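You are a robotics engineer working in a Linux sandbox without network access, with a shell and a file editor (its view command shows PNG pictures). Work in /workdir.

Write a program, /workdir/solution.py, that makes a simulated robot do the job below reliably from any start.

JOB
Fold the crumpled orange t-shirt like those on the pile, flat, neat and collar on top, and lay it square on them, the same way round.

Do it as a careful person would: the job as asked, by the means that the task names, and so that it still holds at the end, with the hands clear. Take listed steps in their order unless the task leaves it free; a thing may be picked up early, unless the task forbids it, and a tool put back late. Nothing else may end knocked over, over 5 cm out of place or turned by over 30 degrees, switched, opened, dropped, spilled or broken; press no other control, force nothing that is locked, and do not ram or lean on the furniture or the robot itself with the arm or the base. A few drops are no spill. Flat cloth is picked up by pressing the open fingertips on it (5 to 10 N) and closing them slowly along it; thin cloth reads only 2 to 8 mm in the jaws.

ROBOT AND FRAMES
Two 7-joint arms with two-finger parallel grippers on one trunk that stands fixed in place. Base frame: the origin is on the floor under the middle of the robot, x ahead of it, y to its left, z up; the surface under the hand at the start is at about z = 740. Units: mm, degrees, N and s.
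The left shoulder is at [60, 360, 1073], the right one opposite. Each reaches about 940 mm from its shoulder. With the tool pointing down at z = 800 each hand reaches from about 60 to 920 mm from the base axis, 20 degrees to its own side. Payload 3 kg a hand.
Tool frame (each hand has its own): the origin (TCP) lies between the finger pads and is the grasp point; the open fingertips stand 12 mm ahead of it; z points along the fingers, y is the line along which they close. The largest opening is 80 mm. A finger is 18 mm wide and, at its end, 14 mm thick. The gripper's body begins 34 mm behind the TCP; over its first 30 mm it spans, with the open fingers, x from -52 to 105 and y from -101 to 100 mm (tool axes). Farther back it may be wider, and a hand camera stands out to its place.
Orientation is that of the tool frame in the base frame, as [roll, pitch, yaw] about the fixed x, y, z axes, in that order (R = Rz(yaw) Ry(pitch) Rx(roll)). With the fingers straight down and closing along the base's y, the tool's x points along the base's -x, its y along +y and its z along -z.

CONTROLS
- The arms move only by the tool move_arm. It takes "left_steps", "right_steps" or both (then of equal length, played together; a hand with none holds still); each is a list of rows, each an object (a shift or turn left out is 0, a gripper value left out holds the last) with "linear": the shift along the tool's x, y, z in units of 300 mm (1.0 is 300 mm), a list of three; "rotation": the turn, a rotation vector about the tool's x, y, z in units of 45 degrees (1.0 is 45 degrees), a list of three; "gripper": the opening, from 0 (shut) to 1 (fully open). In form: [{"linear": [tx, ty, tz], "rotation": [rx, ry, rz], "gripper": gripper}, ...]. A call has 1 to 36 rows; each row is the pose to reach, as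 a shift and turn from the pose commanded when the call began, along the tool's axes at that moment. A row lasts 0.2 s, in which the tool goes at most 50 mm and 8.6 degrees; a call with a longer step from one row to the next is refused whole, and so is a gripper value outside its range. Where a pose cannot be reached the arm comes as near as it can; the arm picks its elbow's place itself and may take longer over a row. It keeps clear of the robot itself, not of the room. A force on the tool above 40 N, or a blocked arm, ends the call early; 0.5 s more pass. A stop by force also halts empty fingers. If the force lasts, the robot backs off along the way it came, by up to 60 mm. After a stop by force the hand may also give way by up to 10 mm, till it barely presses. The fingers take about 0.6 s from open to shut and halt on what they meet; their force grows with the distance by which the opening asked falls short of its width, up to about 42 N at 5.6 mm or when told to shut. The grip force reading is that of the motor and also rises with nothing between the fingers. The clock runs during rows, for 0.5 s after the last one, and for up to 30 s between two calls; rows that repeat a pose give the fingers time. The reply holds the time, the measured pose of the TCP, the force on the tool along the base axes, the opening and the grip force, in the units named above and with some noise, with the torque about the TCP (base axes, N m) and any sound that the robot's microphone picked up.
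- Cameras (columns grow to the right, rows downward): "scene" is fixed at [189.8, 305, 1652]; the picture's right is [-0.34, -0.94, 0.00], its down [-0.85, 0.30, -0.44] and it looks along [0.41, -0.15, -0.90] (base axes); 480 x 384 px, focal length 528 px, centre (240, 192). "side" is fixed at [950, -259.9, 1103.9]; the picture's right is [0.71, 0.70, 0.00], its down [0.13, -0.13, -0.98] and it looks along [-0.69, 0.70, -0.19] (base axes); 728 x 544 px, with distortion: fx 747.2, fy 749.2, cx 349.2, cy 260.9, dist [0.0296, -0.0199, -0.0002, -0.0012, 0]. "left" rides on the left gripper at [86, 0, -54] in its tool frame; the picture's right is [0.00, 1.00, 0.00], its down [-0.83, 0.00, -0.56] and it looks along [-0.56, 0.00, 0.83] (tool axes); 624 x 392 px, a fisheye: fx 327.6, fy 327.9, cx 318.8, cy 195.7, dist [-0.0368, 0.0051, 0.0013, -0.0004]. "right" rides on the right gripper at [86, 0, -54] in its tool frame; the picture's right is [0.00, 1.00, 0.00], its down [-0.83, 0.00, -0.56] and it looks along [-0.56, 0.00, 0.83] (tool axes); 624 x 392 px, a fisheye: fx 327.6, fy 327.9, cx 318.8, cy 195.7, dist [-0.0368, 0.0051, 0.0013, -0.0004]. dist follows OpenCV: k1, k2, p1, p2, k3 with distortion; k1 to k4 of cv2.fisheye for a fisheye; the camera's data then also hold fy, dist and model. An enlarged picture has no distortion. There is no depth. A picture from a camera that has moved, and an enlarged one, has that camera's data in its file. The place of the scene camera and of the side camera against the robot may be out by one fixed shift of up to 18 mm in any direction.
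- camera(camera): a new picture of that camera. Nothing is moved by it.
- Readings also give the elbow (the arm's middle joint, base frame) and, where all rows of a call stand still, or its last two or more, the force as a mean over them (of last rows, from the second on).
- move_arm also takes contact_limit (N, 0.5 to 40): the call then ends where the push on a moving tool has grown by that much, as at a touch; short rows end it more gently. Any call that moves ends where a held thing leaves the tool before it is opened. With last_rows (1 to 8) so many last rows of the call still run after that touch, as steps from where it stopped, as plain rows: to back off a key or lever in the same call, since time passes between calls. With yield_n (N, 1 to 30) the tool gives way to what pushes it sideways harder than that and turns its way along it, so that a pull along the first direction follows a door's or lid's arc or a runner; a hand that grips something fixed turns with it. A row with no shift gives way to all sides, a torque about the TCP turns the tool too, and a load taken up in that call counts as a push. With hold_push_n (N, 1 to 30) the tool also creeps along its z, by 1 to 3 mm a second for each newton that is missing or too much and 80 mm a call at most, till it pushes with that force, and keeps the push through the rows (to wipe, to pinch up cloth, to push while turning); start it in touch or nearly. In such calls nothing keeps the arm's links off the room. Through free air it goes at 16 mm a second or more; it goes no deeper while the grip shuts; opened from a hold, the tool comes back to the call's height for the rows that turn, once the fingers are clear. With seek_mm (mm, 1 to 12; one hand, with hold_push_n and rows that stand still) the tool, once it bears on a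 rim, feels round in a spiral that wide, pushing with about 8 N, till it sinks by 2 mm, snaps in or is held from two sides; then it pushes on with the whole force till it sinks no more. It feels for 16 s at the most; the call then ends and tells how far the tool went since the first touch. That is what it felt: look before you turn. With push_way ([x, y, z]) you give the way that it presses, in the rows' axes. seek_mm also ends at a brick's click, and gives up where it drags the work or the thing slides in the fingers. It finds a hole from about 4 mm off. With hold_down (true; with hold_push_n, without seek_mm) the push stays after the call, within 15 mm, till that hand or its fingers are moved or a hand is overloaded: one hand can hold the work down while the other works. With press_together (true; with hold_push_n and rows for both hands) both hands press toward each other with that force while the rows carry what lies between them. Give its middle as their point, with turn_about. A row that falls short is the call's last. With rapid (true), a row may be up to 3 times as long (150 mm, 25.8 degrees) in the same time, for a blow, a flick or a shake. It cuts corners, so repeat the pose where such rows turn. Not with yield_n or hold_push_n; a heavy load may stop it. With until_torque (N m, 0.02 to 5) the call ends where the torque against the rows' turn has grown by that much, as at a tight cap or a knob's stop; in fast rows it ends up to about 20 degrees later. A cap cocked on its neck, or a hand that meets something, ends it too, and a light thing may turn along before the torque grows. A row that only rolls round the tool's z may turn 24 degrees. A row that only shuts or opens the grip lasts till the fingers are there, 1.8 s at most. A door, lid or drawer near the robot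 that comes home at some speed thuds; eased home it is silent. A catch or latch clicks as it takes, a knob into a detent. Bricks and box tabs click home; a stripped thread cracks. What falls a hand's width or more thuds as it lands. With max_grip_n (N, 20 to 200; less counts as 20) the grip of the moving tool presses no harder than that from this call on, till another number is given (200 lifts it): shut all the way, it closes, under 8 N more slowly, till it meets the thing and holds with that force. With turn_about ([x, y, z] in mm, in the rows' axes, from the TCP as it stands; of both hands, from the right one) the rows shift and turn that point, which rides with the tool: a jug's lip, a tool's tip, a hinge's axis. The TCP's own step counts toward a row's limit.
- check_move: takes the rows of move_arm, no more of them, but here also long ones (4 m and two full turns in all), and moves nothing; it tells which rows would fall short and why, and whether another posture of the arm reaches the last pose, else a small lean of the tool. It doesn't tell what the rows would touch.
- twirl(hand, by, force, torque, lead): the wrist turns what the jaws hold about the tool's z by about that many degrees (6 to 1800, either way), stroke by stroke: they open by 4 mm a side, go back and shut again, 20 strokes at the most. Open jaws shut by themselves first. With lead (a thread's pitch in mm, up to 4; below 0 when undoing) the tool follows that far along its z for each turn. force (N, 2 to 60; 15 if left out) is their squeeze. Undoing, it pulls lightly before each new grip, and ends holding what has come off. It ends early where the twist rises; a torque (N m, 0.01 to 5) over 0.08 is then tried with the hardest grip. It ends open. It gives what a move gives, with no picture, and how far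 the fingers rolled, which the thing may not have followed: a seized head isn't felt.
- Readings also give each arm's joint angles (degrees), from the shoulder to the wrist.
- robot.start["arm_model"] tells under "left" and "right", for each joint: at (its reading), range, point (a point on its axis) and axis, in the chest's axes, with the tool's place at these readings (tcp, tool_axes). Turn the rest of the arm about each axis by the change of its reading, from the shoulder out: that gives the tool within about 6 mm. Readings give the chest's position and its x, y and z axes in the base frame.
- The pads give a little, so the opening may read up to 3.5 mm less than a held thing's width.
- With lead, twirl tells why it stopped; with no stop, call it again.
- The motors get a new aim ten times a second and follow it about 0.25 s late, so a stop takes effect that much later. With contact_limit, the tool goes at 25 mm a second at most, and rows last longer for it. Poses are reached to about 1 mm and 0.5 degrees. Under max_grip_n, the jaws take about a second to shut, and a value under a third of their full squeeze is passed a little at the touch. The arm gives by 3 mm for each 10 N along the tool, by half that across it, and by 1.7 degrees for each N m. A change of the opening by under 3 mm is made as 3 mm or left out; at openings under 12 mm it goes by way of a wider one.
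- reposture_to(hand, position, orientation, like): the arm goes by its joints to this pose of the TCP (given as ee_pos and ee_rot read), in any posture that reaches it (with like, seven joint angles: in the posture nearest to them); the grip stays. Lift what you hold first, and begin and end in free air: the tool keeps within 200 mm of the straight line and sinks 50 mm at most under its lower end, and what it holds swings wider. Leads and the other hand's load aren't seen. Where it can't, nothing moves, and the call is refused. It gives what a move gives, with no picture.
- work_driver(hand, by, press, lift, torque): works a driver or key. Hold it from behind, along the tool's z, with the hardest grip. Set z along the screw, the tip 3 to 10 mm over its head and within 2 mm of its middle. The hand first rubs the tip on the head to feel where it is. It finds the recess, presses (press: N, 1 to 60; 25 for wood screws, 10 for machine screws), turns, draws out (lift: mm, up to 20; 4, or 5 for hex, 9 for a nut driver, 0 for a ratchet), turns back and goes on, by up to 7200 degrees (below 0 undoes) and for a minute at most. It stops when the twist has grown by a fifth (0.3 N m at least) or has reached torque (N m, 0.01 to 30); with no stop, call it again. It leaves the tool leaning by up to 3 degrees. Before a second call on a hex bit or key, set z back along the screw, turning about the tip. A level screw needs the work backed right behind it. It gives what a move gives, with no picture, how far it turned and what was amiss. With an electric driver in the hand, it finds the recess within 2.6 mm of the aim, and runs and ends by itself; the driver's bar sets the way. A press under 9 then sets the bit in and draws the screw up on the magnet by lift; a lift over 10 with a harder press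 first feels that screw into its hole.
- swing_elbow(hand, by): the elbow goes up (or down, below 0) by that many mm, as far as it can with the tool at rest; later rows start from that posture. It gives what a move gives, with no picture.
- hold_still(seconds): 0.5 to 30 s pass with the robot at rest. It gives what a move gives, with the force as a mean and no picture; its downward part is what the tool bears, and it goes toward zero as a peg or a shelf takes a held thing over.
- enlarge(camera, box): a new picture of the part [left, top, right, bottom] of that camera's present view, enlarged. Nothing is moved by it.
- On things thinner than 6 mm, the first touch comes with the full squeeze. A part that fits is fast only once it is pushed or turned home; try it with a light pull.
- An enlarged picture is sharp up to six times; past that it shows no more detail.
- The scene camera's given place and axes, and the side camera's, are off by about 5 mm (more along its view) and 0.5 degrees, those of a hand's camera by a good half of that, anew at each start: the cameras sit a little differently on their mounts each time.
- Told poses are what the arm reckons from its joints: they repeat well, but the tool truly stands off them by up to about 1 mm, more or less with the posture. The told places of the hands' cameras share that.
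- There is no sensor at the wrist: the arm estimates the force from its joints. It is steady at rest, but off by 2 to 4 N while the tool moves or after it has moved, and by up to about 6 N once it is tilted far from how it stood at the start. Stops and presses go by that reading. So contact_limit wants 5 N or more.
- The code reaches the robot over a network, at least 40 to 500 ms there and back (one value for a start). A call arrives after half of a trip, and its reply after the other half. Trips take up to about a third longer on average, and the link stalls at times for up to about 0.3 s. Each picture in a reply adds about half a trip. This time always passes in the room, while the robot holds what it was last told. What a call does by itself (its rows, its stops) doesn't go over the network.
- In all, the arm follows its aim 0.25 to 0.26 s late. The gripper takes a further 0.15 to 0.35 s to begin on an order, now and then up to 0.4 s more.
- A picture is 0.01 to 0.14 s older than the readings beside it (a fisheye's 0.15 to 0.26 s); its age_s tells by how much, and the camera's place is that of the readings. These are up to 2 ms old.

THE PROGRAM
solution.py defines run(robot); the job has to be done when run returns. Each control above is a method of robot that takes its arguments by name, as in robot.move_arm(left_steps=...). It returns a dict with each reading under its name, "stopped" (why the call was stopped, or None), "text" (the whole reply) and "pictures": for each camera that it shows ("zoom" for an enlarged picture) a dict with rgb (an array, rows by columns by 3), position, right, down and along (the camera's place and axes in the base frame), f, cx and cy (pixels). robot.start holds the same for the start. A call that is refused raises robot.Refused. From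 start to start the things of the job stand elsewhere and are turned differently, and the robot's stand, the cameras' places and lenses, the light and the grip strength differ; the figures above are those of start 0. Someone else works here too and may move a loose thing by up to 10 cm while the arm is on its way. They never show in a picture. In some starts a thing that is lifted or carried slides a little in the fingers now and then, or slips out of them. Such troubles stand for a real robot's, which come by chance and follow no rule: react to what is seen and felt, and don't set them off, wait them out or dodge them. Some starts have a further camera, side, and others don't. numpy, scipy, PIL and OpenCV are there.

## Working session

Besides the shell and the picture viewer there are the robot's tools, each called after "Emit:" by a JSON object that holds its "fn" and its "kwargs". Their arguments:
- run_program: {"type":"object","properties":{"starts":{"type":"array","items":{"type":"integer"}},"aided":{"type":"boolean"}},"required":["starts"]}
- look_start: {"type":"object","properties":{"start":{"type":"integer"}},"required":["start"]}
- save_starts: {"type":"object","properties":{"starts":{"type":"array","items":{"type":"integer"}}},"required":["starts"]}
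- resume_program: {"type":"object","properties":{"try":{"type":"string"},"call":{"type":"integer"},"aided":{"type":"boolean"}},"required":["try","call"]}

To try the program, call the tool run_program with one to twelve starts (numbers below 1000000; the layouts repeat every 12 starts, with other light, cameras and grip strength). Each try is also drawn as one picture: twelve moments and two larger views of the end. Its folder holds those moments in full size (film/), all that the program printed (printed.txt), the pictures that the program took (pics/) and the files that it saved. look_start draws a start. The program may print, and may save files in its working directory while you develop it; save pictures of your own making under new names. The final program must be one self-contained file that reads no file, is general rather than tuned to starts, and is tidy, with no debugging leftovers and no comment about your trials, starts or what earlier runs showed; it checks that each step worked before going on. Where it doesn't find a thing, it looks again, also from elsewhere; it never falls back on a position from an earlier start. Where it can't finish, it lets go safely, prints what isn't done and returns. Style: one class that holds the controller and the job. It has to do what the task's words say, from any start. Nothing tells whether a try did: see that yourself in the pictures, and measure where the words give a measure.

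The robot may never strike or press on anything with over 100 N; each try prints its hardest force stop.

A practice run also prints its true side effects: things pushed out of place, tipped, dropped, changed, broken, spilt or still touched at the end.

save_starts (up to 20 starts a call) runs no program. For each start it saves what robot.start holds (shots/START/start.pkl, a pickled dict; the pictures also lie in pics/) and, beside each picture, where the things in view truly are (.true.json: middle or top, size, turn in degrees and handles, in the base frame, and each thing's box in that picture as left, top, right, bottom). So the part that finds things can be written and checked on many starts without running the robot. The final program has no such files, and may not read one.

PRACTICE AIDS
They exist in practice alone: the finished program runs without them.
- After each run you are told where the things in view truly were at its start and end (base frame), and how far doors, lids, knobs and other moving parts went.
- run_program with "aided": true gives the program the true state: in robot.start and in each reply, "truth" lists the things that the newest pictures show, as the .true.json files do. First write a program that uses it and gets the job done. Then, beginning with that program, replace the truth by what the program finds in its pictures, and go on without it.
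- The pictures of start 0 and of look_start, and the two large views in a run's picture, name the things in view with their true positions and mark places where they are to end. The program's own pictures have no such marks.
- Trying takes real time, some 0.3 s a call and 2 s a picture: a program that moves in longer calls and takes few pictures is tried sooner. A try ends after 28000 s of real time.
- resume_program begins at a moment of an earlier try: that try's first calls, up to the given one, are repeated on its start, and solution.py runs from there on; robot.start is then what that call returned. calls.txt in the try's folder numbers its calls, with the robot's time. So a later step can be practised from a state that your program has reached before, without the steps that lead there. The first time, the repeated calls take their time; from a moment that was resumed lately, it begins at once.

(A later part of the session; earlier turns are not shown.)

Emit:
{"fn": "run_program", "kwargs": {"starts": [0,2,3,4,8,10,12,14,15,16], "aided": true}}

```text
start 0: the program ran to its end; ended at 78 s after 35 calls; force stops 1, the hardest at 40 N; side effects: none; picture: runs/021_start0/film.png
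truly, at the start (base frame, mm): orange t-shirt middle [465.0, 389.0, 768.0], its own corners (two of the hem, then the upper outer ends) [[378.0, 175.0, 745.0], [296.0, 610.0, 742.0], [575.0, 418.0, 745.0], [549.0, 347.0, 741.0]], the middle of its top edge [528.0, 412.0, 779.0], 27% lying open; folded orange t-shirt middle [480.0, -94.0, 769.0], turned -89.0 degrees; folded orange t-shirt middle [486.0, -102.0, 749.0], turned -91.0 degrees
truly, at the end (base frame, mm): orange t-shirt middle [465.0, 389.0, 768.0], its own corners (two of the hem, then the upper outer ends) [[378.0, 175.0, 745.0], [296.0, 610.0, 742.0], [575.0, 418.0, 745.0], [549.0, 347.0, 741.0]], the middle of its top edge [528.0, 412.0, 779.0], 27% lying open

start 2: the program ran to its end; ended at 85 s after 36 calls; force stops 1, the hardest at 40 N; side effects: none; picture: runs/021_start2/film.png
truly, at the start (base frame, mm): orange t-shirt middle [577.0, 43.0, 768.0], its own corners (two of the hem, then the upper outer ends) [[457.0, -154.0, 745.0], [447.0, 289.0, 742.0], [691.0, 54.0, 745.0], [653.0, -12.0, 741.0]], the middle of its top edge [643.0, 56.0, 779.0], 27% lying open; folded orange t-shirt middle [530.0, -444.0, 769.0], turned -89.0 degrees; folded orange t-shirt middle [536.0, -452.0, 749.0], turned -91.0 degrees
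truly, at the end (base frame, mm): orange t-shirt middle [577.0, 43.0, 768.0], its own corners (two of the hem, then the upper outer ends) [[457.0, -154.0, 745.0], [447.0, 289.0, 742.0], [691.0, 54.0, 745.0], [653.0, -12.0, 741.0]], the middle of its top edge [643.0, 56.0, 779.0], 27% lying open

start 3: the program ran to its end; ended at 67 s after 33 calls; force stops 0; side effects: shirt pile was pushed out of place; picture: runs/021_start3/film.png
truly, at the start (base frame, mm): orange t-shirt middle [669.0, 113.0, 768.0], its own corners (two of the hem, then the upper outer ends) [[592.0, -105.0, 745.0], [490.0, 326.0, 742.0], [778.0, 147.0, 745.0], [755.0, 75.0, 741.0]], the middle of its top edge [730.0, 139.0, 779.0], 27% lying open; folded orange t-shirt middle [630.0, -344.0, 769.0], turned -89.0 degrees; folded orange t-shirt middle [636.0, -352.0, 749.0], turned -91.0 degrees
truly, at the end (base frame, mm): orange t-shirt middle [649.0, 0.0, 764.0], its own corners (two of the hem, then the upper outer ends) [[593.0, -272.0, 744.0], [405.0, 37.0, 681.0], [742.0, 121.0, 747.0], [746.0, 42.0, 741.0]], the middle of its top edge [699.0, 81.0, 774.0], 32% lying open

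start 4: the program ran to its end; ended at 74 s after 33 calls; force stops 0; side effects: none; picture: runs/021_start4/film.png
truly, at the start (base frame, mm): orange t-shirt middle [631.0, 66.0, 768.0], its own corners (two of the hem, then the upper outer ends) [[534.0, -143.0, 745.0], [473.0, 295.0, 742.0], [742.0, 90.0, 745.0], [713.0, 20.0, 741.0]], the middle of its top edge [694.0, 87.0, 779.0], 27% lying open; folded orange t-shirt middle [630.0, -394.0, 769.0], turned -89.0 degrees; folded orange t-shirt middle [636.0, -402.0, 749.0], turned -91.0 degrees
truly, at the end (base frame, mm): orange t-shirt middle [631.0, 66.0, 768.0], its own corners (two of the hem, then the upper outer ends) [[534.0, -143.0, 745.0], [473.0, 295.0, 742.0], [742.0, 90.0, 745.0], [713.0, 20.0, 741.0]], the middle of its top edge [694.0, 87.0, 779.0], 27% lying open

start 8: the program ran to its end; ended at 77 s after 33 calls; force stops 0; side effects: none; picture: runs/021_start8/film.png
truly, at the start (base frame, mm): orange t-shirt middle [671.0, 204.0, 768.0], its own corners (two of the hem, then the upper outer ends) [[588.0, -11.0, 745.0], [500.0, 423.0, 742.0], [782.0, 234.0, 745.0], [756.0, 163.0, 741.0]], the middle of its top edge [734.0, 228.0, 779.0], 26% lying open; folded orange t-shirt middle [630.0, -244.0, 769.0], turned -89.0 degrees; folded orange t-shirt middle [636.0, -252.0, 749.0], turned -91.0 degrees
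truly, at the end (base frame, mm): orange t-shirt middle [668.0, 145.0, 766.0], its own corners (two of the hem, then the upper outer ends) [[571.0, -154.0, 748.0], [398.0, 211.0, 721.0], [773.0, 236.0, 747.0], [758.0, 158.0, 741.0]], the middle of its top edge [723.0, 212.0, 776.0], 32% lying open

start 10: the program ran to its end; ended at 66 s after 34 calls; force stops 0; side effects: shirt pile was pushed out of place; picture: runs/021_start10/film.png
truly, at the start (base frame, mm): orange t-shirt middle [478.0, 388.0, 768.0], its own corners (two of the hem, then the upper outer ends) [[401.0, 171.0, 745.0], [300.0, 601.0, 742.0], [587.0, 422.0, 745.0], [563.0, 350.0, 741.0]], the middle of its top edge [539.0, 414.0, 779.0], 26% lying open; folded orange t-shirt middle [480.0, -94.0, 769.0], turned -89.0 degrees; folded orange t-shirt middle [486.0, -102.0, 749.0], turned -91.0 degrees
truly, at the end (base frame, mm): orange t-shirt middle [478.0, 388.0, 768.0], its own corners (two of the hem, then the upper outer ends) [[401.0, 171.0, 745.0], [300.0, 601.0, 742.0], [587.0, 422.0, 745.0], [563.0, 350.0, 741.0]], the middle of its top edge [539.0, 414.0, 779.0], 26% lying open

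start 12: the program ran to its end; ended at 73 s after 34 calls; force stops 0; side effects: shirt pile was pushed out of place; picture: runs/021_start12/film.png
truly, at the start (base frame, mm): orange t-shirt middle [465.0, 389.0, 768.0], its own corners (two of the hem, then the upper outer ends) [[378.0, 175.0, 745.0], [296.0, 610.0, 742.0], [575.0, 418.0, 745.0], [549.0, 347.0, 741.0]], the middle of its top edge [528.0, 412.0, 779.0], 27% lying open; folded orange t-shirt middle [480.0, -94.0, 769.0], turned -89.0 degrees; folded orange t-shirt middle [486.0, -102.0, 749.0], turned -91.0 degrees
truly, at the end (base frame, mm): orange t-shirt middle [465.0, 389.0, 768.0], its own corners (two of the hem, then the upper outer ends) [[378.0, 175.0, 745.0], [296.0, 610.0, 742.0], [575.0, 418.0, 745.0], [549.0, 347.0, 741.0]], the middle of its top edge [528.0, 412.0, 779.0], 27% lying open

start 14: the program ran to its end; ended at 76 s after 37 calls; force stops 2, the hardest at 40 N; side effects: none; picture: runs/021_start14/film.png
truly, at the start (base frame, mm): orange t-shirt middle [577.0, 43.0, 768.0], its own corners (two of the hem, then the upper outer ends) [[457.0, -154.0, 745.0], [447.0, 289.0, 742.0], [691.0, 54.0, 745.0], [653.0, -12.0, 741.0]], the middle of its top edge [643.0, 55.0, 779.0], 27% lying open; folded orange t-shirt middle [530.0, -444.0, 769.0], turned -89.0 degrees; folded orange t-shirt middle [536.0, -452.0, 749.0], turned -91.0 degrees
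truly, at the end (base frame, mm): orange t-shirt middle [577.0, 43.0, 768.0], its own corners (two of the hem, then the upper outer ends) [[457.0, -154.0, 745.0], [447.0, 289.0, 742.0], [691.0, 54.0, 745.0], [653.0, -12.0, 741.0]], the middle of its top edge [643.0, 55.0, 779.0], 27% lying open

start 15: the program ran to its end; ended at 71 s after 33 calls; force stops 0; side effects: none; picture: runs/021_start15/film.png
truly, at the start (base frame, mm): orange t-shirt middle [668.0, 113.0, 768.0], its own corners (two of the hem, then the upper outer ends) [[592.0, -105.0, 745.0], [490.0, 326.0, 742.0], [777.0, 147.0, 745.0], [755.0, 75.0, 741.0]], the middle of its top edge [730.0, 139.0, 779.0], 27% lying open; folded orange t-shirt middle [630.0, -344.0, 769.0], turned -89.0 degrees; folded orange t-shirt middle [636.0, -352.0, 749.0], turned -91.0 degrees
truly, at the end (base frame, mm): orange t-shirt middle [668.0, 113.0, 768.0], its own corners (two of the hem, then the upper outer ends) [[592.0, -105.0, 745.0], [490.0, 326.0, 742.0], [777.0, 147.0, 745.0], [755.0, 75.0, 741.0]], the middle of its top edge [730.0, 139.0, 779.0], 27% lying open

start 16: the program ran to its end; ended at 68 s after 33 calls; force stops 0; side effects: shirt pile was pushed out of place; picture: runs/021_start16/film.png
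truly, at the start (base frame, mm): orange t-shirt middle [631.0, 66.0, 768.0], its own corners (two of the hem, then the upper outer ends) [[534.0, -143.0, 745.0], [473.0, 295.0, 742.0], [742.0, 90.0, 745.0], [713.0, 20.0, 741.0]], the middle of its top edge [694.0, 87.0, 779.0], 27% lying open; folded orange t-shirt middle [630.0, -394.0, 769.0], turned -89.0 degrees; folded orange t-shirt middle [636.0, -402.0, 749.0], turned -91.0 degrees
truly, at the end (base frame, mm): orange t-shirt middle [631.0, 66.0, 768.0], its own corners (two of the hem, then the upper outer ends) [[534.0, -143.0, 745.0], [473.0, 295.0, 742.0], [742.0, 90.0, 745.0], [713.0, 20.0, 741.0]], the middle of its top edge [694.0, 87.0, 779.0], 27% lying open
```

```bash
cd /workdir; for s in 0 2 3 4 8 10 12 14 15 16; do grep -E 'variant|truth|!!' runs/021_start$s/log.txt | sed -e 's/ l\[.*\] r\[/ r[/; s/the force on the tool passed its limit at/F/; s/ (the readings are.*//' | cut -c1-150; done
```

```text
variant 40 9 14 0
truth [477.   5.] {False: ([486.0, 0.0], -91.0), True: ([480.0, 5.0], -88.0)}
truth [ 477. -165.] {False: ([486.0, 0.0], -91.0), True: ([480.0, 5.0], -88.0)}
truth [477.   5.] {False: ([487.0, 1.0], -91.0), True: ([479.0, 1.0], -91.0)}
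  #30 t=68.6 (58) r[487,31,766] F[-2,1,2] o80.1 j[18,90,78,-17] !! ['stopped in row 14 (right hand): F 40 N
truth [ 477. -165.] {False: ([487.0, 1.0], -91.0), True: ([479.0, 1.0], -91.0)}
variant 40 6 5 0
truth [ 522. -344.] {False: ([537.0, -348.0], -91.0), True: ([531.0, -344.0], -88.0)}
truth [ 522. -514.] {False: ([537.0, -348.0], -91.0), True: ([531.0, -344.0], -88.0)}
truth [ 522. -344.] {False: ([538.0, -348.0], -91.0), True: ([532.0, -347.0], -91.0)}
  #31 t=76.2 (77) r[533,-350,765] F[-1,-1,3] o79.9 j[1,129,48,-26] !! ['stopped in row 3 (right hand): F 40 N
truth [ 522. -514.] {False: ([538.0, -348.0], -91.0), True: ([532.0, -347.0], -91.0)}
variant 30 6 14 0
truth [ 617. -247.] {False: ([636.0, -253.0], -91.0), True: ([631.0, -248.0], -88.0)}
truth [ 617. -417.] {False: ([636.0, -253.0], -91.0), True: ([631.0, -248.0], -88.0)}
truth [ 617. -247.] {False: ([639.0, -252.0], -91.0), True: ([632.0, -251.0], -90.0)}
truth [ 617. -417.] {False: ([639.0, -252.0], -91.0), True: ([632.0, -251.0], -90.0)}
variant 30 6 6 0
truth [ 625. -296.] {False: ([637.0, -300.0], -91.0), True: ([630.0, -295.0], -88.0)}
truth [ 625. -466.] {False: ([637.0, -300.0], -91.0), True: ([630.0, -295.0], -88.0)}
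truth [ 625. -296.] {False: ([641.0, -301.0], -91.0), True: ([633.0, -299.0], -90.0)}
truth [ 625. -466.] {False: ([641.0, -301.0], -91.0), True: ([633.0, -299.0], -90.0)}
variant 40 5 10 5
truth [ 620. -140.] {False: ([637.0, -144.0], -91.0), True: ([631.0, -139.0], -88.0)}
truth [ 620. -310.] {False: ([637.0, -144.0], -91.0), True: ([631.0, -139.0], -88.0)}
truth [ 620. -140.] {False: ([642.0, -144.0], -90.0), True: ([634.0, -143.0], -90.0)}
truth [ 620. -310.] {False: ([642.0, -144.0], -90.0), True: ([634.0, -143.0], -90.0)}
variant 40 24 14 0
truth [474.   3.] {False: ([487.0, -2.0], -91.0), True: ([480.0, 2.0], -88.0)}
truth [ 474. -167.] {False: ([487.0, -2.0], -91.0), True: ([480.0, 2.0], -88.0)}
truth [474.   3.] {False: ([480.0, -2.0], -91.0), True: ([472.0, 0.0], -89.0)}
truth [ 474. -167.] {False: ([480.0, -2.0], -91.0), True: ([472.0, 0.0], -89.0)}
variant 35 7 8 0
truth [477.   1.] {False: ([486.0, -5.0], -91.0), True: ([480.0, 0.0], -88.0)}
truth [ 477. -169.] {False: ([486.0, -5.0], -91.0), True: ([480.0, 0.0], -88.0)}
truth [477.   1.] {False: ([486.0, -6.0], -90.0), True: ([480.0, -5.0], -90.0)}
truth [ 477. -169.] {False: ([486.0, -6.0], -90.0), True: ([480.0, -5.0], -90.0)}
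variant 40 9 5 0
truth [ 517. -344.] {False: ([536.0, -348.0], -91.0), True: ([530.0, -343.0], -88.0)}
  #15 t=31.3 (37) r[529,-348,767] F[-1,4,6] o79.8 j[0,130,48,-27] !! ['stopped in row 3 (right hand): F 40 N
truth [ 517. -514.] {False: ([536.0, -348.0], -91.0), True: ([530.0, -343.0], -88.0)}
truth [ 517. -344.] {False: ([541.0, -349.0], -91.0), True: ([533.0, -348.0], -91.0)}
  #32 t=68.6 (75) r[529,-344,768] F[0,3,6] o79.7 j[3,130,49,-26] !! ['stopped in row 2 (right hand): F 40 N
truth [ 517. -514.] {False: ([541.0, -349.0], -91.0), True: ([533.0, -348.0], -91.0)}
variant 45 26 6 0
truth [ 615. -246.] {False: ([637.0, -250.0], -91.0), True: ([631.0, -245.0], -88.0)}
truth [ 615. -416.] {False: ([637.0, -250.0], -91.0), True: ([631.0, -245.0], -88.0)}
truth [ 615. -246.] {False: ([632.0, -250.0], -91.0), True: ([625.0, -249.0], -90.0)}
truth [ 615. -416.] {False: ([632.0, -250.0], -91.0), True: ([625.0, -249.0], -90.0)}
variant 20 7 14 0
truth [ 619. -293.] {False: ([636.0, -296.0], -91.0), True: ([630.0, -291.0], -88.0)}
truth [ 619. -463.] {False: ([636.0, -296.0], -91.0), True: ([630.0, -291.0], -88.0)}
truth [ 619. -293.] {False: ([634.0, -296.0], -91.0), True: ([627.0, -294.0], -89.0)}
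truth [ 619. -463.] {False: ([634.0, -296.0], -91.0), True: ([627.0, -294.0], -89.0)}
```

```bash
cd /workdir && ls && wc -l main.py tmp/dev.py && sed -n 1,420p main.py
```

```text
main.py
pics
runs
shots
solution.py
start0
tmp
  730 main.py
   63 tmp/dev.py
  793 total
"""Fold a crumpled orange t-shirt and lay it on the pile of folded ones."""
import re

import cv2
import numpy as np
from scipy.spatial.transform import Rotation

HANDS = ("left", "right")

# The robot (mm, degrees).
SHOULDER = {"left": np.array([60.0, 360.0, 1073.0]), "right": np.array([60.0, -360.0, 1073.0])}
TOOL_LENGTH, WRIST_OFFSET = 207.6, 88.0
WRIST_RANGE = (270.0, 708.0)
YAW_RANGE = {"left": np.array([-200.0, 110.0]), "right": np.array([-110.0, 200.0])}
FINGERTIP = 12.0
FINGERS_DOWN = Rotation.from_matrix(np.diag([-1.0, 1.0, -1.0]))
TABLE_Z = 740.0

# The map of the table.
CELL = 2.0
MAP_X, MAP_Y = np.meshgrid(np.arange(1200.0, 150.0, -CELL), np.arange(1050.0, -1050.0, -CELL), indexing="ij")

# The shirt.
HALF_WIDTH, LENGTH, SLEEVE = 240.0, 670.0, 125.0
COLLAR = [(-34, 140), (-17, 92), (0, 76), (-12, 55), (-20, 20), (-20, -20), (-12, -55), (0, -76), (-17, -92), (-34, -140)]
FLANK = [(-34, -140), (-60, -212), (-172, -368), (-292, -292), (-278, -243), (-400, -243)]
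PINCH = 44.0
SIDE_SPAN, CREASE_SPAN = 600.0, 618.0
HEM_BITE, PACKET_BITE = 38.0, 46.0
HEM_SWEEP, PACKET_SWEEP = 1.0, 1.0
LANDING, TUG_OPENING, TUG_HEIGHT = 50.0, 32.0, 35.0
PILE_HEIGHT = 39.0


class Setback(Exception):
    """A step did not work."""


def unit(degrees):
    return np.array([np.cos(np.radians(degrees)), np.sin(np.radians(degrees))])


def heading(vector):
    return np.degrees(np.arctan2(vector[1], vector[0]))


def nearest_turn(angle, to, period=360.0):
    return to + (angle - to + period / 2) % period - period / 2


def place(xy, height, yaw, lean=(0.0, 0.0)):
    """A hand pose: fingertips `height` over the table at xy, turned by yaw, leaning by degrees along x and y."""
    return np.array([xy[0], xy[1], TABLE_Z + FINGERTIP + height, yaw, lean[0], lean[1]], float)


def raised(pose, up):
    return pose + [0, 0, up, 0, 0, 0]


def cells(points):
    points = np.asarray(points, float)
    return np.round(np.stack([MAP_Y[0, 0] - points[..., 1], MAP_X[0, 0] - points[..., 0]], -1) / CELL).astype(np.int32)


def sample(grid, points):
    at = cells(points)
    return grid[np.clip(at[..., 1], 0, grid.shape[0] - 1), np.clip(at[..., 0], 0, grid.shape[1] - 1)]


def points_of(mask):
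    return np.stack([MAP_X[mask], MAP_Y[mask]], -1)


def outline_of(mask):
    contours = cv2.findContours(mask.astype(np.uint8), cv2.RETR_EXTERNAL, cv2.CHAIN_APPROX_NONE)[0]
    column, row = max(contours, key=cv2.contourArea)[:, 0].T
    return np.stack([MAP_X[row, column], MAP_Y[row, column]], -1)


def dotted(corners, step):
    corners = np.asarray(corners, float)
    way = np.concatenate([[0], np.cumsum(np.linalg.norm(np.diff(corners, axis=0), axis=1))])
    return np.column_stack([np.interp(np.arange(0, way[-1], step), way, column) for column in corners.T])


def disc(radius):
    size = 2 * int(round(radius / CELL)) + 1
    return cv2.getStructuringElement(cv2.MORPH_ELLIPSE, (size, size))


def blobs(mask, least_area=8000.0):
    """The connected parts of a mask with their holes filled, largest first."""
    mask = cv2.morphologyEx(mask.astype(np.uint8), cv2.MORPH_OPEN, disc(2))
    contours = cv2.findContours(mask, cv2.RETR_EXTERNAL, cv2.CHAIN_APPROX_NONE)[0]
    return [cv2.drawContours(np.zeros_like(mask), [c], 0, 1, -1) > 0
            for c in sorted(contours, key=cv2.contourArea, reverse=True) if cv2.contourArea(c) * CELL ** 2 > least_area]


class Frame:
    """Coordinates on the table: s along a heading (hem to collar), w to the left of it."""

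    def __init__(self, origin, angle):
        self.origin, self.angle = np.asarray(origin, float), angle
        self.axes = np.array([unit(angle), unit(angle + 90)])

    def at(self, s, w):
        return self.origin + np.stack(np.broadcast_arrays(s, w), -1) @ self.axes

    def of(self, points):
        return ((np.asarray(points) - self.origin) @ self.axes.T).T


class ShirtFolder:
    def __init__(self, robot):
        self.robot = robot
        self.state = robot.start
        self.aim = {hand: self.measured(hand, 0.0) for hand in HANDS}
        self.holding = set()

    def note(self, *what):
        pass

    # ---------------------------------------------------------------- motion

    def measured(self, hand, yaw_near):
        turn = Rotation.from_euler("xyz", self.state[hand + "_ee_rot"], degrees=True)
        fingers = turn.apply([0, 0, 1])
        lean = np.degrees(np.arccos(np.clip(-fingers[2], -1, 1))) * unit(heading(fingers))
        yaw = (self.attitude(0.0, lean).inv() * turn).as_rotvec(degrees=True)[2]
        return np.array([*self.state[hand + "_ee_pos"], nearest_turn(-yaw, yaw_near), *lean])

    @staticmethod
    def attitude(yaw, lean):
        tilt = Rotation.from_rotvec([lean[1], -lean[0], 0.0], degrees=True)
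        return tilt * Rotation.from_euler("z", yaw, degrees=True) * FINGERS_DOWN

    @staticmethod
    def wrist_miss(hand, position, leans):
        """For each lean, how far the wrist is out of its range."""
        size = np.radians(np.linalg.norm(leans, axis=1))
        fingers = np.column_stack([np.radians(leans) * np.sinc(size / np.pi)[:, None], -np.cos(size)])
        flange = position - SHOULDER[hand] - TOOL_LENGTH * fingers
        along = np.sum(flange * fingers, axis=1)
        wrist = np.hypot(along, np.sqrt(np.maximum(np.sum(flange ** 2, axis=1) - along ** 2, 0)) - WRIST_OFFSET)
        return np.abs(wrist - np.clip(wrist, *WRIST_RANGE))

    def reaching(self, hand, pose):
        """The pose with the least extra lean that brings the wrist into its range, and by how much it still misses."""
        azimuth = heading(pose[:3] - SHOULDER[hand])
        extra = np.arange(-50.0, 90.0, 0.25)
        leans = pose[4:] + extra[:, None] * unit(azimuth)
        miss = self.wrist_miss(hand, pose[:3], leans)
        best = np.argmin(miss + 0.2 * np.abs(extra))
        return np.array([*pose[:3], np.clip(pose[3], *(azimuth + YAW_RANGE[hand])), *leans[best]]), miss[best]

    def seated(self, hand, pose, most_turn=60):
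        """The pose brought into reach by turning it and leaning it about its closing line, or None."""
        turn, extra = (grid.ravel() for grid in np.meshgrid(np.arange(-most_turn, most_turn + 1, 3), np.arange(-36, 37)))
        across = unit(pose[3] + turn).T
        leans = np.linalg.norm(pose[4:]) * unit(heading(pose[4:]) + turn).T + extra[:, None] * across
        lean = np.sum(leans * across, axis=1)
        aside = np.abs(extra * (across @ unit(heading(pose[:3] - SHOULDER[hand]) + 90)))
        # Past these leans the camera or the gripper's body meets the table.
        possible = (self.wrist_miss(hand, pose[:3], leans) < 0.5) & (-36 <= lean) & (lean <= 22)
        best = np.argmin(np.where(possible, np.abs(turn) + 0.5 * np.abs(extra) + 4 * np.maximum(aside - 5, 0), np.inf))
        return np.array([*pose[:3], pose[3] + turn[best], *leans[best]]) if possible.any() else None

    def farthest_x(self, hand, y, height):
        return next((x for x in np.arange(1000.0, 400.0, -10.0) if self.reaching(hand, place((x, y), height, 0))[1] < 0.5), 400.0)

    def move(self, ways, speed=48.0, ease=1, opening=None, **options):
        """Take the hands through their lists of poses, in step with each other."""
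        ways = {hand: np.vstack([self.aim[hand], way]) for hand, way in ways.items()}
        legs = len(next(iter(ways.values()))) - 1

        def along(hand, times):
            way = ways[hand]
            poses = np.column_stack([np.interp(times, np.arange(legs + 1), column) for column in way.T])
            return np.array([self.reaching(hand, pose)[0] for pose in poses])

        fine = np.linspace(0, legs, 16 * legs + 1)
        cost = np.full(len(fine) - 1, 1e-3)
        for hand in ways:
            step = np.diff(along(hand, fine), axis=0)
            cost = np.maximum.reduce([cost, np.linalg.norm(step[:, :3], axis=1) / speed, np.linalg.norm(step[:, 3:], axis=1) / 7.5])
        total = np.concatenate([[0], np.cumsum(cost)])
        if ease > 1:
            marks = np.linspace(0, total[-1], int(np.ceil(total[-1])) + 1)
            marks = np.convolve(np.pad(marks, ease - 1, mode="edge"), np.ones(ease) / ease, "valid")[1:]
        else:
            marks = np.concatenate([np.linspace(a, b, int(np.ceil(b - a)) + 1)[1:] for a, b in zip(total[:-1:16], total[16::16])])
        return self.play({hand: along(hand, np.interp(marks, total, fine)) for hand in ways}, opening, **options)

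    def play(self, rows, opening=None, jolts=0, **options):
        """Run the rows; a number of passing jolts that stop the arm on the way is put up with."""
        rows = {hand: np.vstack([self.aim[hand], poses]) for hand, poses in rows.items()}
        steps = [np.diff(poses, axis=0) for poses in rows.values()]
        parts = np.max([np.maximum(np.linalg.norm(d[:, :3], axis=1) / 49.5, np.linalg.norm(d[:, 3:], axis=1) / 8.2) for d in steps], axis=0)
        times = np.concatenate([i + np.arange(1, n + 1) / n for i, n in enumerate(np.floor(parts).astype(int) + 1)])
        rows = {hand: np.column_stack([np.interp(times, np.arange(len(poses)), c) for c in poses.T]) for hand, poses in rows.items()}
        openings = np.broadcast_to(opening, len(parts))[np.ceil(times).astype(int) - 1]
        for first in range(0, len(times), 36):
            steps = {hand + "_steps": [self.row(hand, *row) for row in zip(poses[first:first + 36], openings[first:])] for hand, poses in rows.items()}
            self.state = self.robot.move_arm(**steps, **options)
            short = False
            for hand, poses in rows.items():
                goal = poses[first:first + 36][-1]
                here = self.measured(hand, (goal[3] + self.aim[hand][3]) / 2)
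                miss = np.linalg.norm(here[:3] - goal[:3])
                astray = miss > 7 or np.linalg.norm(here[3:] - goal[3:]) > 3 or "hand out of reach" in self.state["text"]
                self.aim[hand] = here if astray or self.state["stopped"] else goal
                short |= miss > 15
            self.note("move")
            for hand in self.holding:
                if self.state[hand + "_opening"] < 0.8:
                    raise Setback("the shirt slipped from the %s hand" % hand)
            jolt = re.search(r"row (\d+).*force", self.state["stopped"] or "")
            if jolt and jolts and max(np.linalg.norm(self.state[hand + "_contact_force"]) for hand in rows) < 14:
                rest = min(first + int(jolt[1]), len(times)) - 1
                return self.play({hand: poses[rest:] for hand, poses in rows.items()}, openings[rest:], jolts - 1, **options)
            if short or self.state["stopped"]:
                return False
        return True

    def row(self, hand, pose, opening):
        start = self.aim[hand]
        back = self.attitude(start[3], start[4:]).inv()
        row = {"linear": (back.apply(pose[:3] - start[:3]) / 300).tolist(),
               "rotation": ((back * self.attitude(pose[3], pose[4:])).as_rotvec(degrees=True) / 45).tolist()}
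        if opening is not None:
            row["gripper"] = float(opening) / 80
        return row

    def shifted(self, hand, xy=(0.0, 0.0), up=0.0):
        return self.aim[hand] + [xy[0], xy[1], up, 0, 0, 0]

    def carry(self, ways, speed=48.0, ease=1):
        if not self.move(ways, speed, ease, jolts=2):
            raise Setback("an arm could not follow its way")

    def travel(self, poses, opening):
        """Take empty hands through free air to their poses, and leave their elbows upright."""
        self.move({hand: [pose] for hand, pose in poses.items()}, opening=opening)
        for hand, pose in poses.items():
            pose = self.reaching(hand, pose)[0]
            if abs(self.state[hand + "_joint angles"][2]) < 25 and np.linalg.norm(self.aim[hand] - pose) < 10:
                continue
            side, azimuth = (1 if hand == "right" else -1), heading(pose[:3] - SHOULDER[hand])
            try:
                self.state = self.robot.reposture_to(hand=hand, position=pose[:3].tolist(),
                                                     orientation=self.attitude(pose[3], pose[4:]).as_euler("xyz", degrees=True).tolist(),
                                                     like=[side * azimuth, 20, 0, 100, 0, 60, side * (azimuth - pose[3])])
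            except self.robot.Refused as no:
                self.note("refused", str(no))
                continue
            self.aim[hand] = self.measured(hand, pose[3])
            self.note("move")

    def press(self, poses, opening, thickness, force, scooping):
        """Set the open fingertips on the cloth that lies at these poses, with about that force."""
        poses = {hand: self.seated(hand, pose) for hand, pose in poses.items()}
        if any(pose is None for pose in poses.values()):
            raise Setback("the shirt lies out of reach")
        self.travel({hand: raised(pose, thickness + 60) for hand, pose in poses.items()}, opening)
        self.carry({hand: [raised(pose, thickness)] for hand, pose in poses.items()}, 30)
        free = set(poses)
        while free:
            self.move({hand: [raised(poses[hand], 0.4)] for hand in free}, speed=2.5, contact_limit=8)
            stop = self.state["stopped"] or ""
            free = {hand for hand in free if stop and hand not in stop}
        rows = {hand: self.shifted(hand, up=self.state[hand + "_ee_pos"][2] - 0.3 * force - self.aim[hand][2]) for hand in poses}
        for hand in poses if scooping else ():
            # While the inner finger bears on the cloth, the outer one dips to just above the table.
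            tips = Rotation.from_euler("xyz", self.state[hand + "_ee_rot"], degrees=True).apply(
                [[x, y * (opening / 2 + 14), FINGERTIP] for x in (-9, 9) for y in (-1, 1)])
            gap = self.state[hand + "_ee_pos"][2] + tips[tips[:, :2] @ self.closing(hand) < 0, 2].min() - TABLE_Z
            dip = np.clip((gap - 2.2) / (opening + 14), -0.03, 0.18)
            self.note("dip", hand, gap)
            rows[hand] += [0, 0, 0.3 * force * (gap < 1.2) - dip * opening / 2, 0, *np.degrees(dip) * self.closing(hand)]
        self.play({hand: [row] for hand, row in rows.items()})

    def closing(self, hand):
        """The way along the hand's closing line that leads into the shirt."""
        line = unit(self.aim[hand][3] + 90)
        return line * np.sign(line @ (self.middle - self.aim[hand][:2]))

    def pinch(self, grips, opening=PINCH, thickness=12.0, force=9.0, least=1.0, sweep=0.0):
        """Gather the cloth between the fingers; a hand that catches too little tries again farther in."""
        for _ in range(3):
            self.press(grips, opening, thickness, force, sweep > 0)
            if sweep:
                shifts = sweep * (opening / 2 - 4) * np.array([0, 0.1, 0.3, 0.5, 0.7, 0.9, 1])
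                self.play({hand: [self.shifted(hand, shift * self.closing(hand)) for shift in shifts] for hand in grips},
                          opening * np.array([0.85, 0.7, 0.55, 0.4, 0.28, 0, 0]), jolts=1)
            else:
                self.play({hand: [self.aim[hand]] for hand in grips}, opening / 2)
            self.play({hand: [self.aim[hand]] for hand in grips}, 0.0, jolts=2)
            self.holding |= {hand for hand in grips if self.state[hand + "_opening"] >= least}
            grips = {hand: pose + [*14 * unit(heading(self.middle - pose[:2])), 0, 0, 0, 0]
                     for hand, pose in grips.items() if hand not in self.holding}
            if not grips:
                return
            self.move({hand: [self.shifted(hand, up=4)] for hand in grips})
            self.let_go(grips)
        raise Setback("a hand could not catch the cloth")

    @staticmethod
    def scoop(edge, inward, bite, yaw_near, opening=PINCH):
        """The pose with one finger `bite` inside the cloth's edge and the other outside it."""
        return place(edge + (bite - opening / 2) * unit(inward), 0, nearest_turn(inward + 90, yaw_near, 180.0))

    def let_go(self, hands, sweep=(0.0, 0.0), opening=40.0):
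        self.holding -= set(hands)
        sweep = np.asarray(sweep, float)
        self.play({hand: [self.aim[hand]] for hand in hands}, opening)
        self.move({hand: [self.shifted(hand, sweep), self.shifted(hand, 1.3 * sweep, 80)] for hand in hands}, speed=25)

    # ---------------------------------------------------------------- seeing

    @staticmethod
    def laid_flat(picture, height):
        rays = np.dstack([MAP_X, MAP_Y, np.full_like(MAP_X, TABLE_Z + height)]).astype(np.float32) - np.float32(picture["position"])
        x, y, z = (rays @ np.float32(picture[axis]) for axis in ("right", "down", "along"))
        radius = np.hypot(x, y) + 1e-6
        angle = np.arctan2(radius, z)
        scale = angle * np.polyval(np.float32([*picture["dist"][::-1], 1]), angle ** 2) / radius
        column = np.float32(picture["f"] * scale * x + picture["cx"] - 0.5)
        row = np.float32(picture["fy"] * scale * y + picture["cy"] - 0.5)
        rows, columns = picture["rgb"].shape[:2]
        seen = (column > 1) & (column < columns - 2) & (row > 1) & (row < rows - 2) & (angle < 1.05)
        # The open fingers hide the sides of the picture's lower part.
        seen &= (y < 0.27 * z) | ((np.abs(x) < 0.32 * z) & (y < 0.55 * z))
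        return cv2.remap(picture["rgb"], column, row, cv2.INTER_LINEAR).astype(np.float32), seen * (rays[..., 2] ** 2 / np.sum(rays ** 2, axis=2)) ** 6

    def look(self, spots, height=4.0):
        """Look down with the hands' cameras at their spots (x, y); the result is a colour map of the table."""
        self.travel({hand: place((x - 60, y), 540, 0, (-15, 0)) for hand, (x, y) in spots.items()}, 80)
        return self.glance(spots, height)

    def glance(self, hands, height):
        self.pictures = [self.robot.camera(camera=hand)["pictures"][hand] for hand in hands]
        return self.merged(height)

    def merged(self, height):
        views = [self.laid_flat(picture, height) for picture in self.pictures]
        weight = sum(good for _, good in views)
        return sum(colour * good[..., None] for colour, good in views) / np.maximum(weight, 1e-9)[..., None]

    @staticmethod
    def orange(colour):
        return (colour[..., 0] - colour[..., 1]) / (colour.sum(axis=2) + 20) > 0.11

    def survey(self):
        y = np.mean([self.aim[hand][1] for hand in HANDS])
        colour = self.look({"left": (510, y + 150), "right": (510, y - 350)}, 0.0)
        self.find_table(colour)
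        self.find_pile()

    def find_table(self, colour):
        cloth = np.any(blobs(self.orange(colour), 40000), axis=0).astype(np.uint8)
        grey = cv2.blur(colour.min(axis=2), (3, 3))
        bright = np.percentile(grey[(cv2.dilate(cloth, disc(60)) > cv2.dilate(cloth, disc(30)))], 60)
        top = (grey > 0.66 * bright) | (cv2.dilate(cloth, disc(12)) > 0)
        top = blobs(cv2.morphologyEx(top.astype(np.uint8), cv2.MORPH_OPEN, disc(10)))[0]
        self.near_edge = np.median(np.where(top, MAP_X, np.inf).min(axis=0)[top.any(axis=0)])
        front = top.any(axis=1) & (MAP_X[:, 0] < self.near_edge + 350)
        self.left_edge = np.median(np.where(top, MAP_Y, -np.inf).max(axis=1)[front])
        self.right_edge = np.median(np.where(top, MAP_Y, np.inf).min(axis=1)[front])
        self.note("table", self.near_edge, self.left_edge, self.right_edge)

    def find_pile(self, near=None):
        def fill(mask):
            (_, _), (a, b), _ = cv2.minAreaRect(np.float32(outline_of(mask)))
            return mask.sum() * CELL ** 2 / (a * b) if near is None else -np.linalg.norm(points_of(mask).mean(axis=0) - near)
        mask = max(blobs(self.orange(self.merged(35.0)), 40000), key=fill)
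        self.pile, self.pile_size = self.rectangle(mask, 0.0)
        self.pile_mask = cv2.dilate(mask.astype(np.uint8), disc(14)) > 0
        self.note("pile", self.pile.origin, self.pile.angle, self.pile_size)

    @staticmethod
    def rectangle(mask, angle_near):
        centre, (a, b), angle = cv2.minAreaRect(np.float32(outline_of(mask)))
        return Frame(centre, nearest_turn(angle if a > b else angle + 90, angle_near, 180.0)), (max(a, b), min(a, b))

    def shirt_in(self, colour):
        found = blobs(self.orange(colour) & ~self.pile_mask & (MAP_Y > self.right_edge))
        if not found:
            raise Setback("the shirt is not in view")
        self.note("map", colour, found[0])
        self.middle = points_of(found[0]).mean(axis=0)
        return found[0]

    def look_at_work(self, height=4.0):
        x, y = self.work
        return self.shirt_in(self.look({"left": (x + 80, y + 500), "right": (x + 40, y)}, height))

    @staticmethod
    def tips(mask):
        """The pointed ends of an outline, most prominent first."""
        outline, middle = outline_of(mask), points_of(mask).mean(axis=0)
        kernel = disc(70).astype(np.float32)
        around = cv2.filter2D(mask.astype(np.float32), -1, kernel / kernel.sum())
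        score = np.linalg.norm(outline - middle, axis=1) - 400 * sample(around, outline)
        found = []
        while len(found) < 4 and np.isfinite(score.max()):
            found.append(outline[np.argmax(score)])
            score[np.linalg.norm(outline - found[-1], axis=1) < 200] = -np.inf
        return found

    @staticmethod
    def inward(mask, tip, radius=50):
        cloth = points_of(mask)
        return heading(cloth[np.linalg.norm(cloth - tip, axis=1) < radius].mean(axis=0) - tip)

    @staticmethod
    def edge(mask, frame, s, side):
        """For each s, the outermost w of the cloth on that side (+1 or -1)."""
        w = side * np.arange(450.0, -450.0, -1.0)
        inside = sample(mask, frame.at(np.asarray(s, float)[:, None], w[None, :]))
        return np.where(inside.any(axis=1), w[inside.argmax(axis=1)], np.nan)
```

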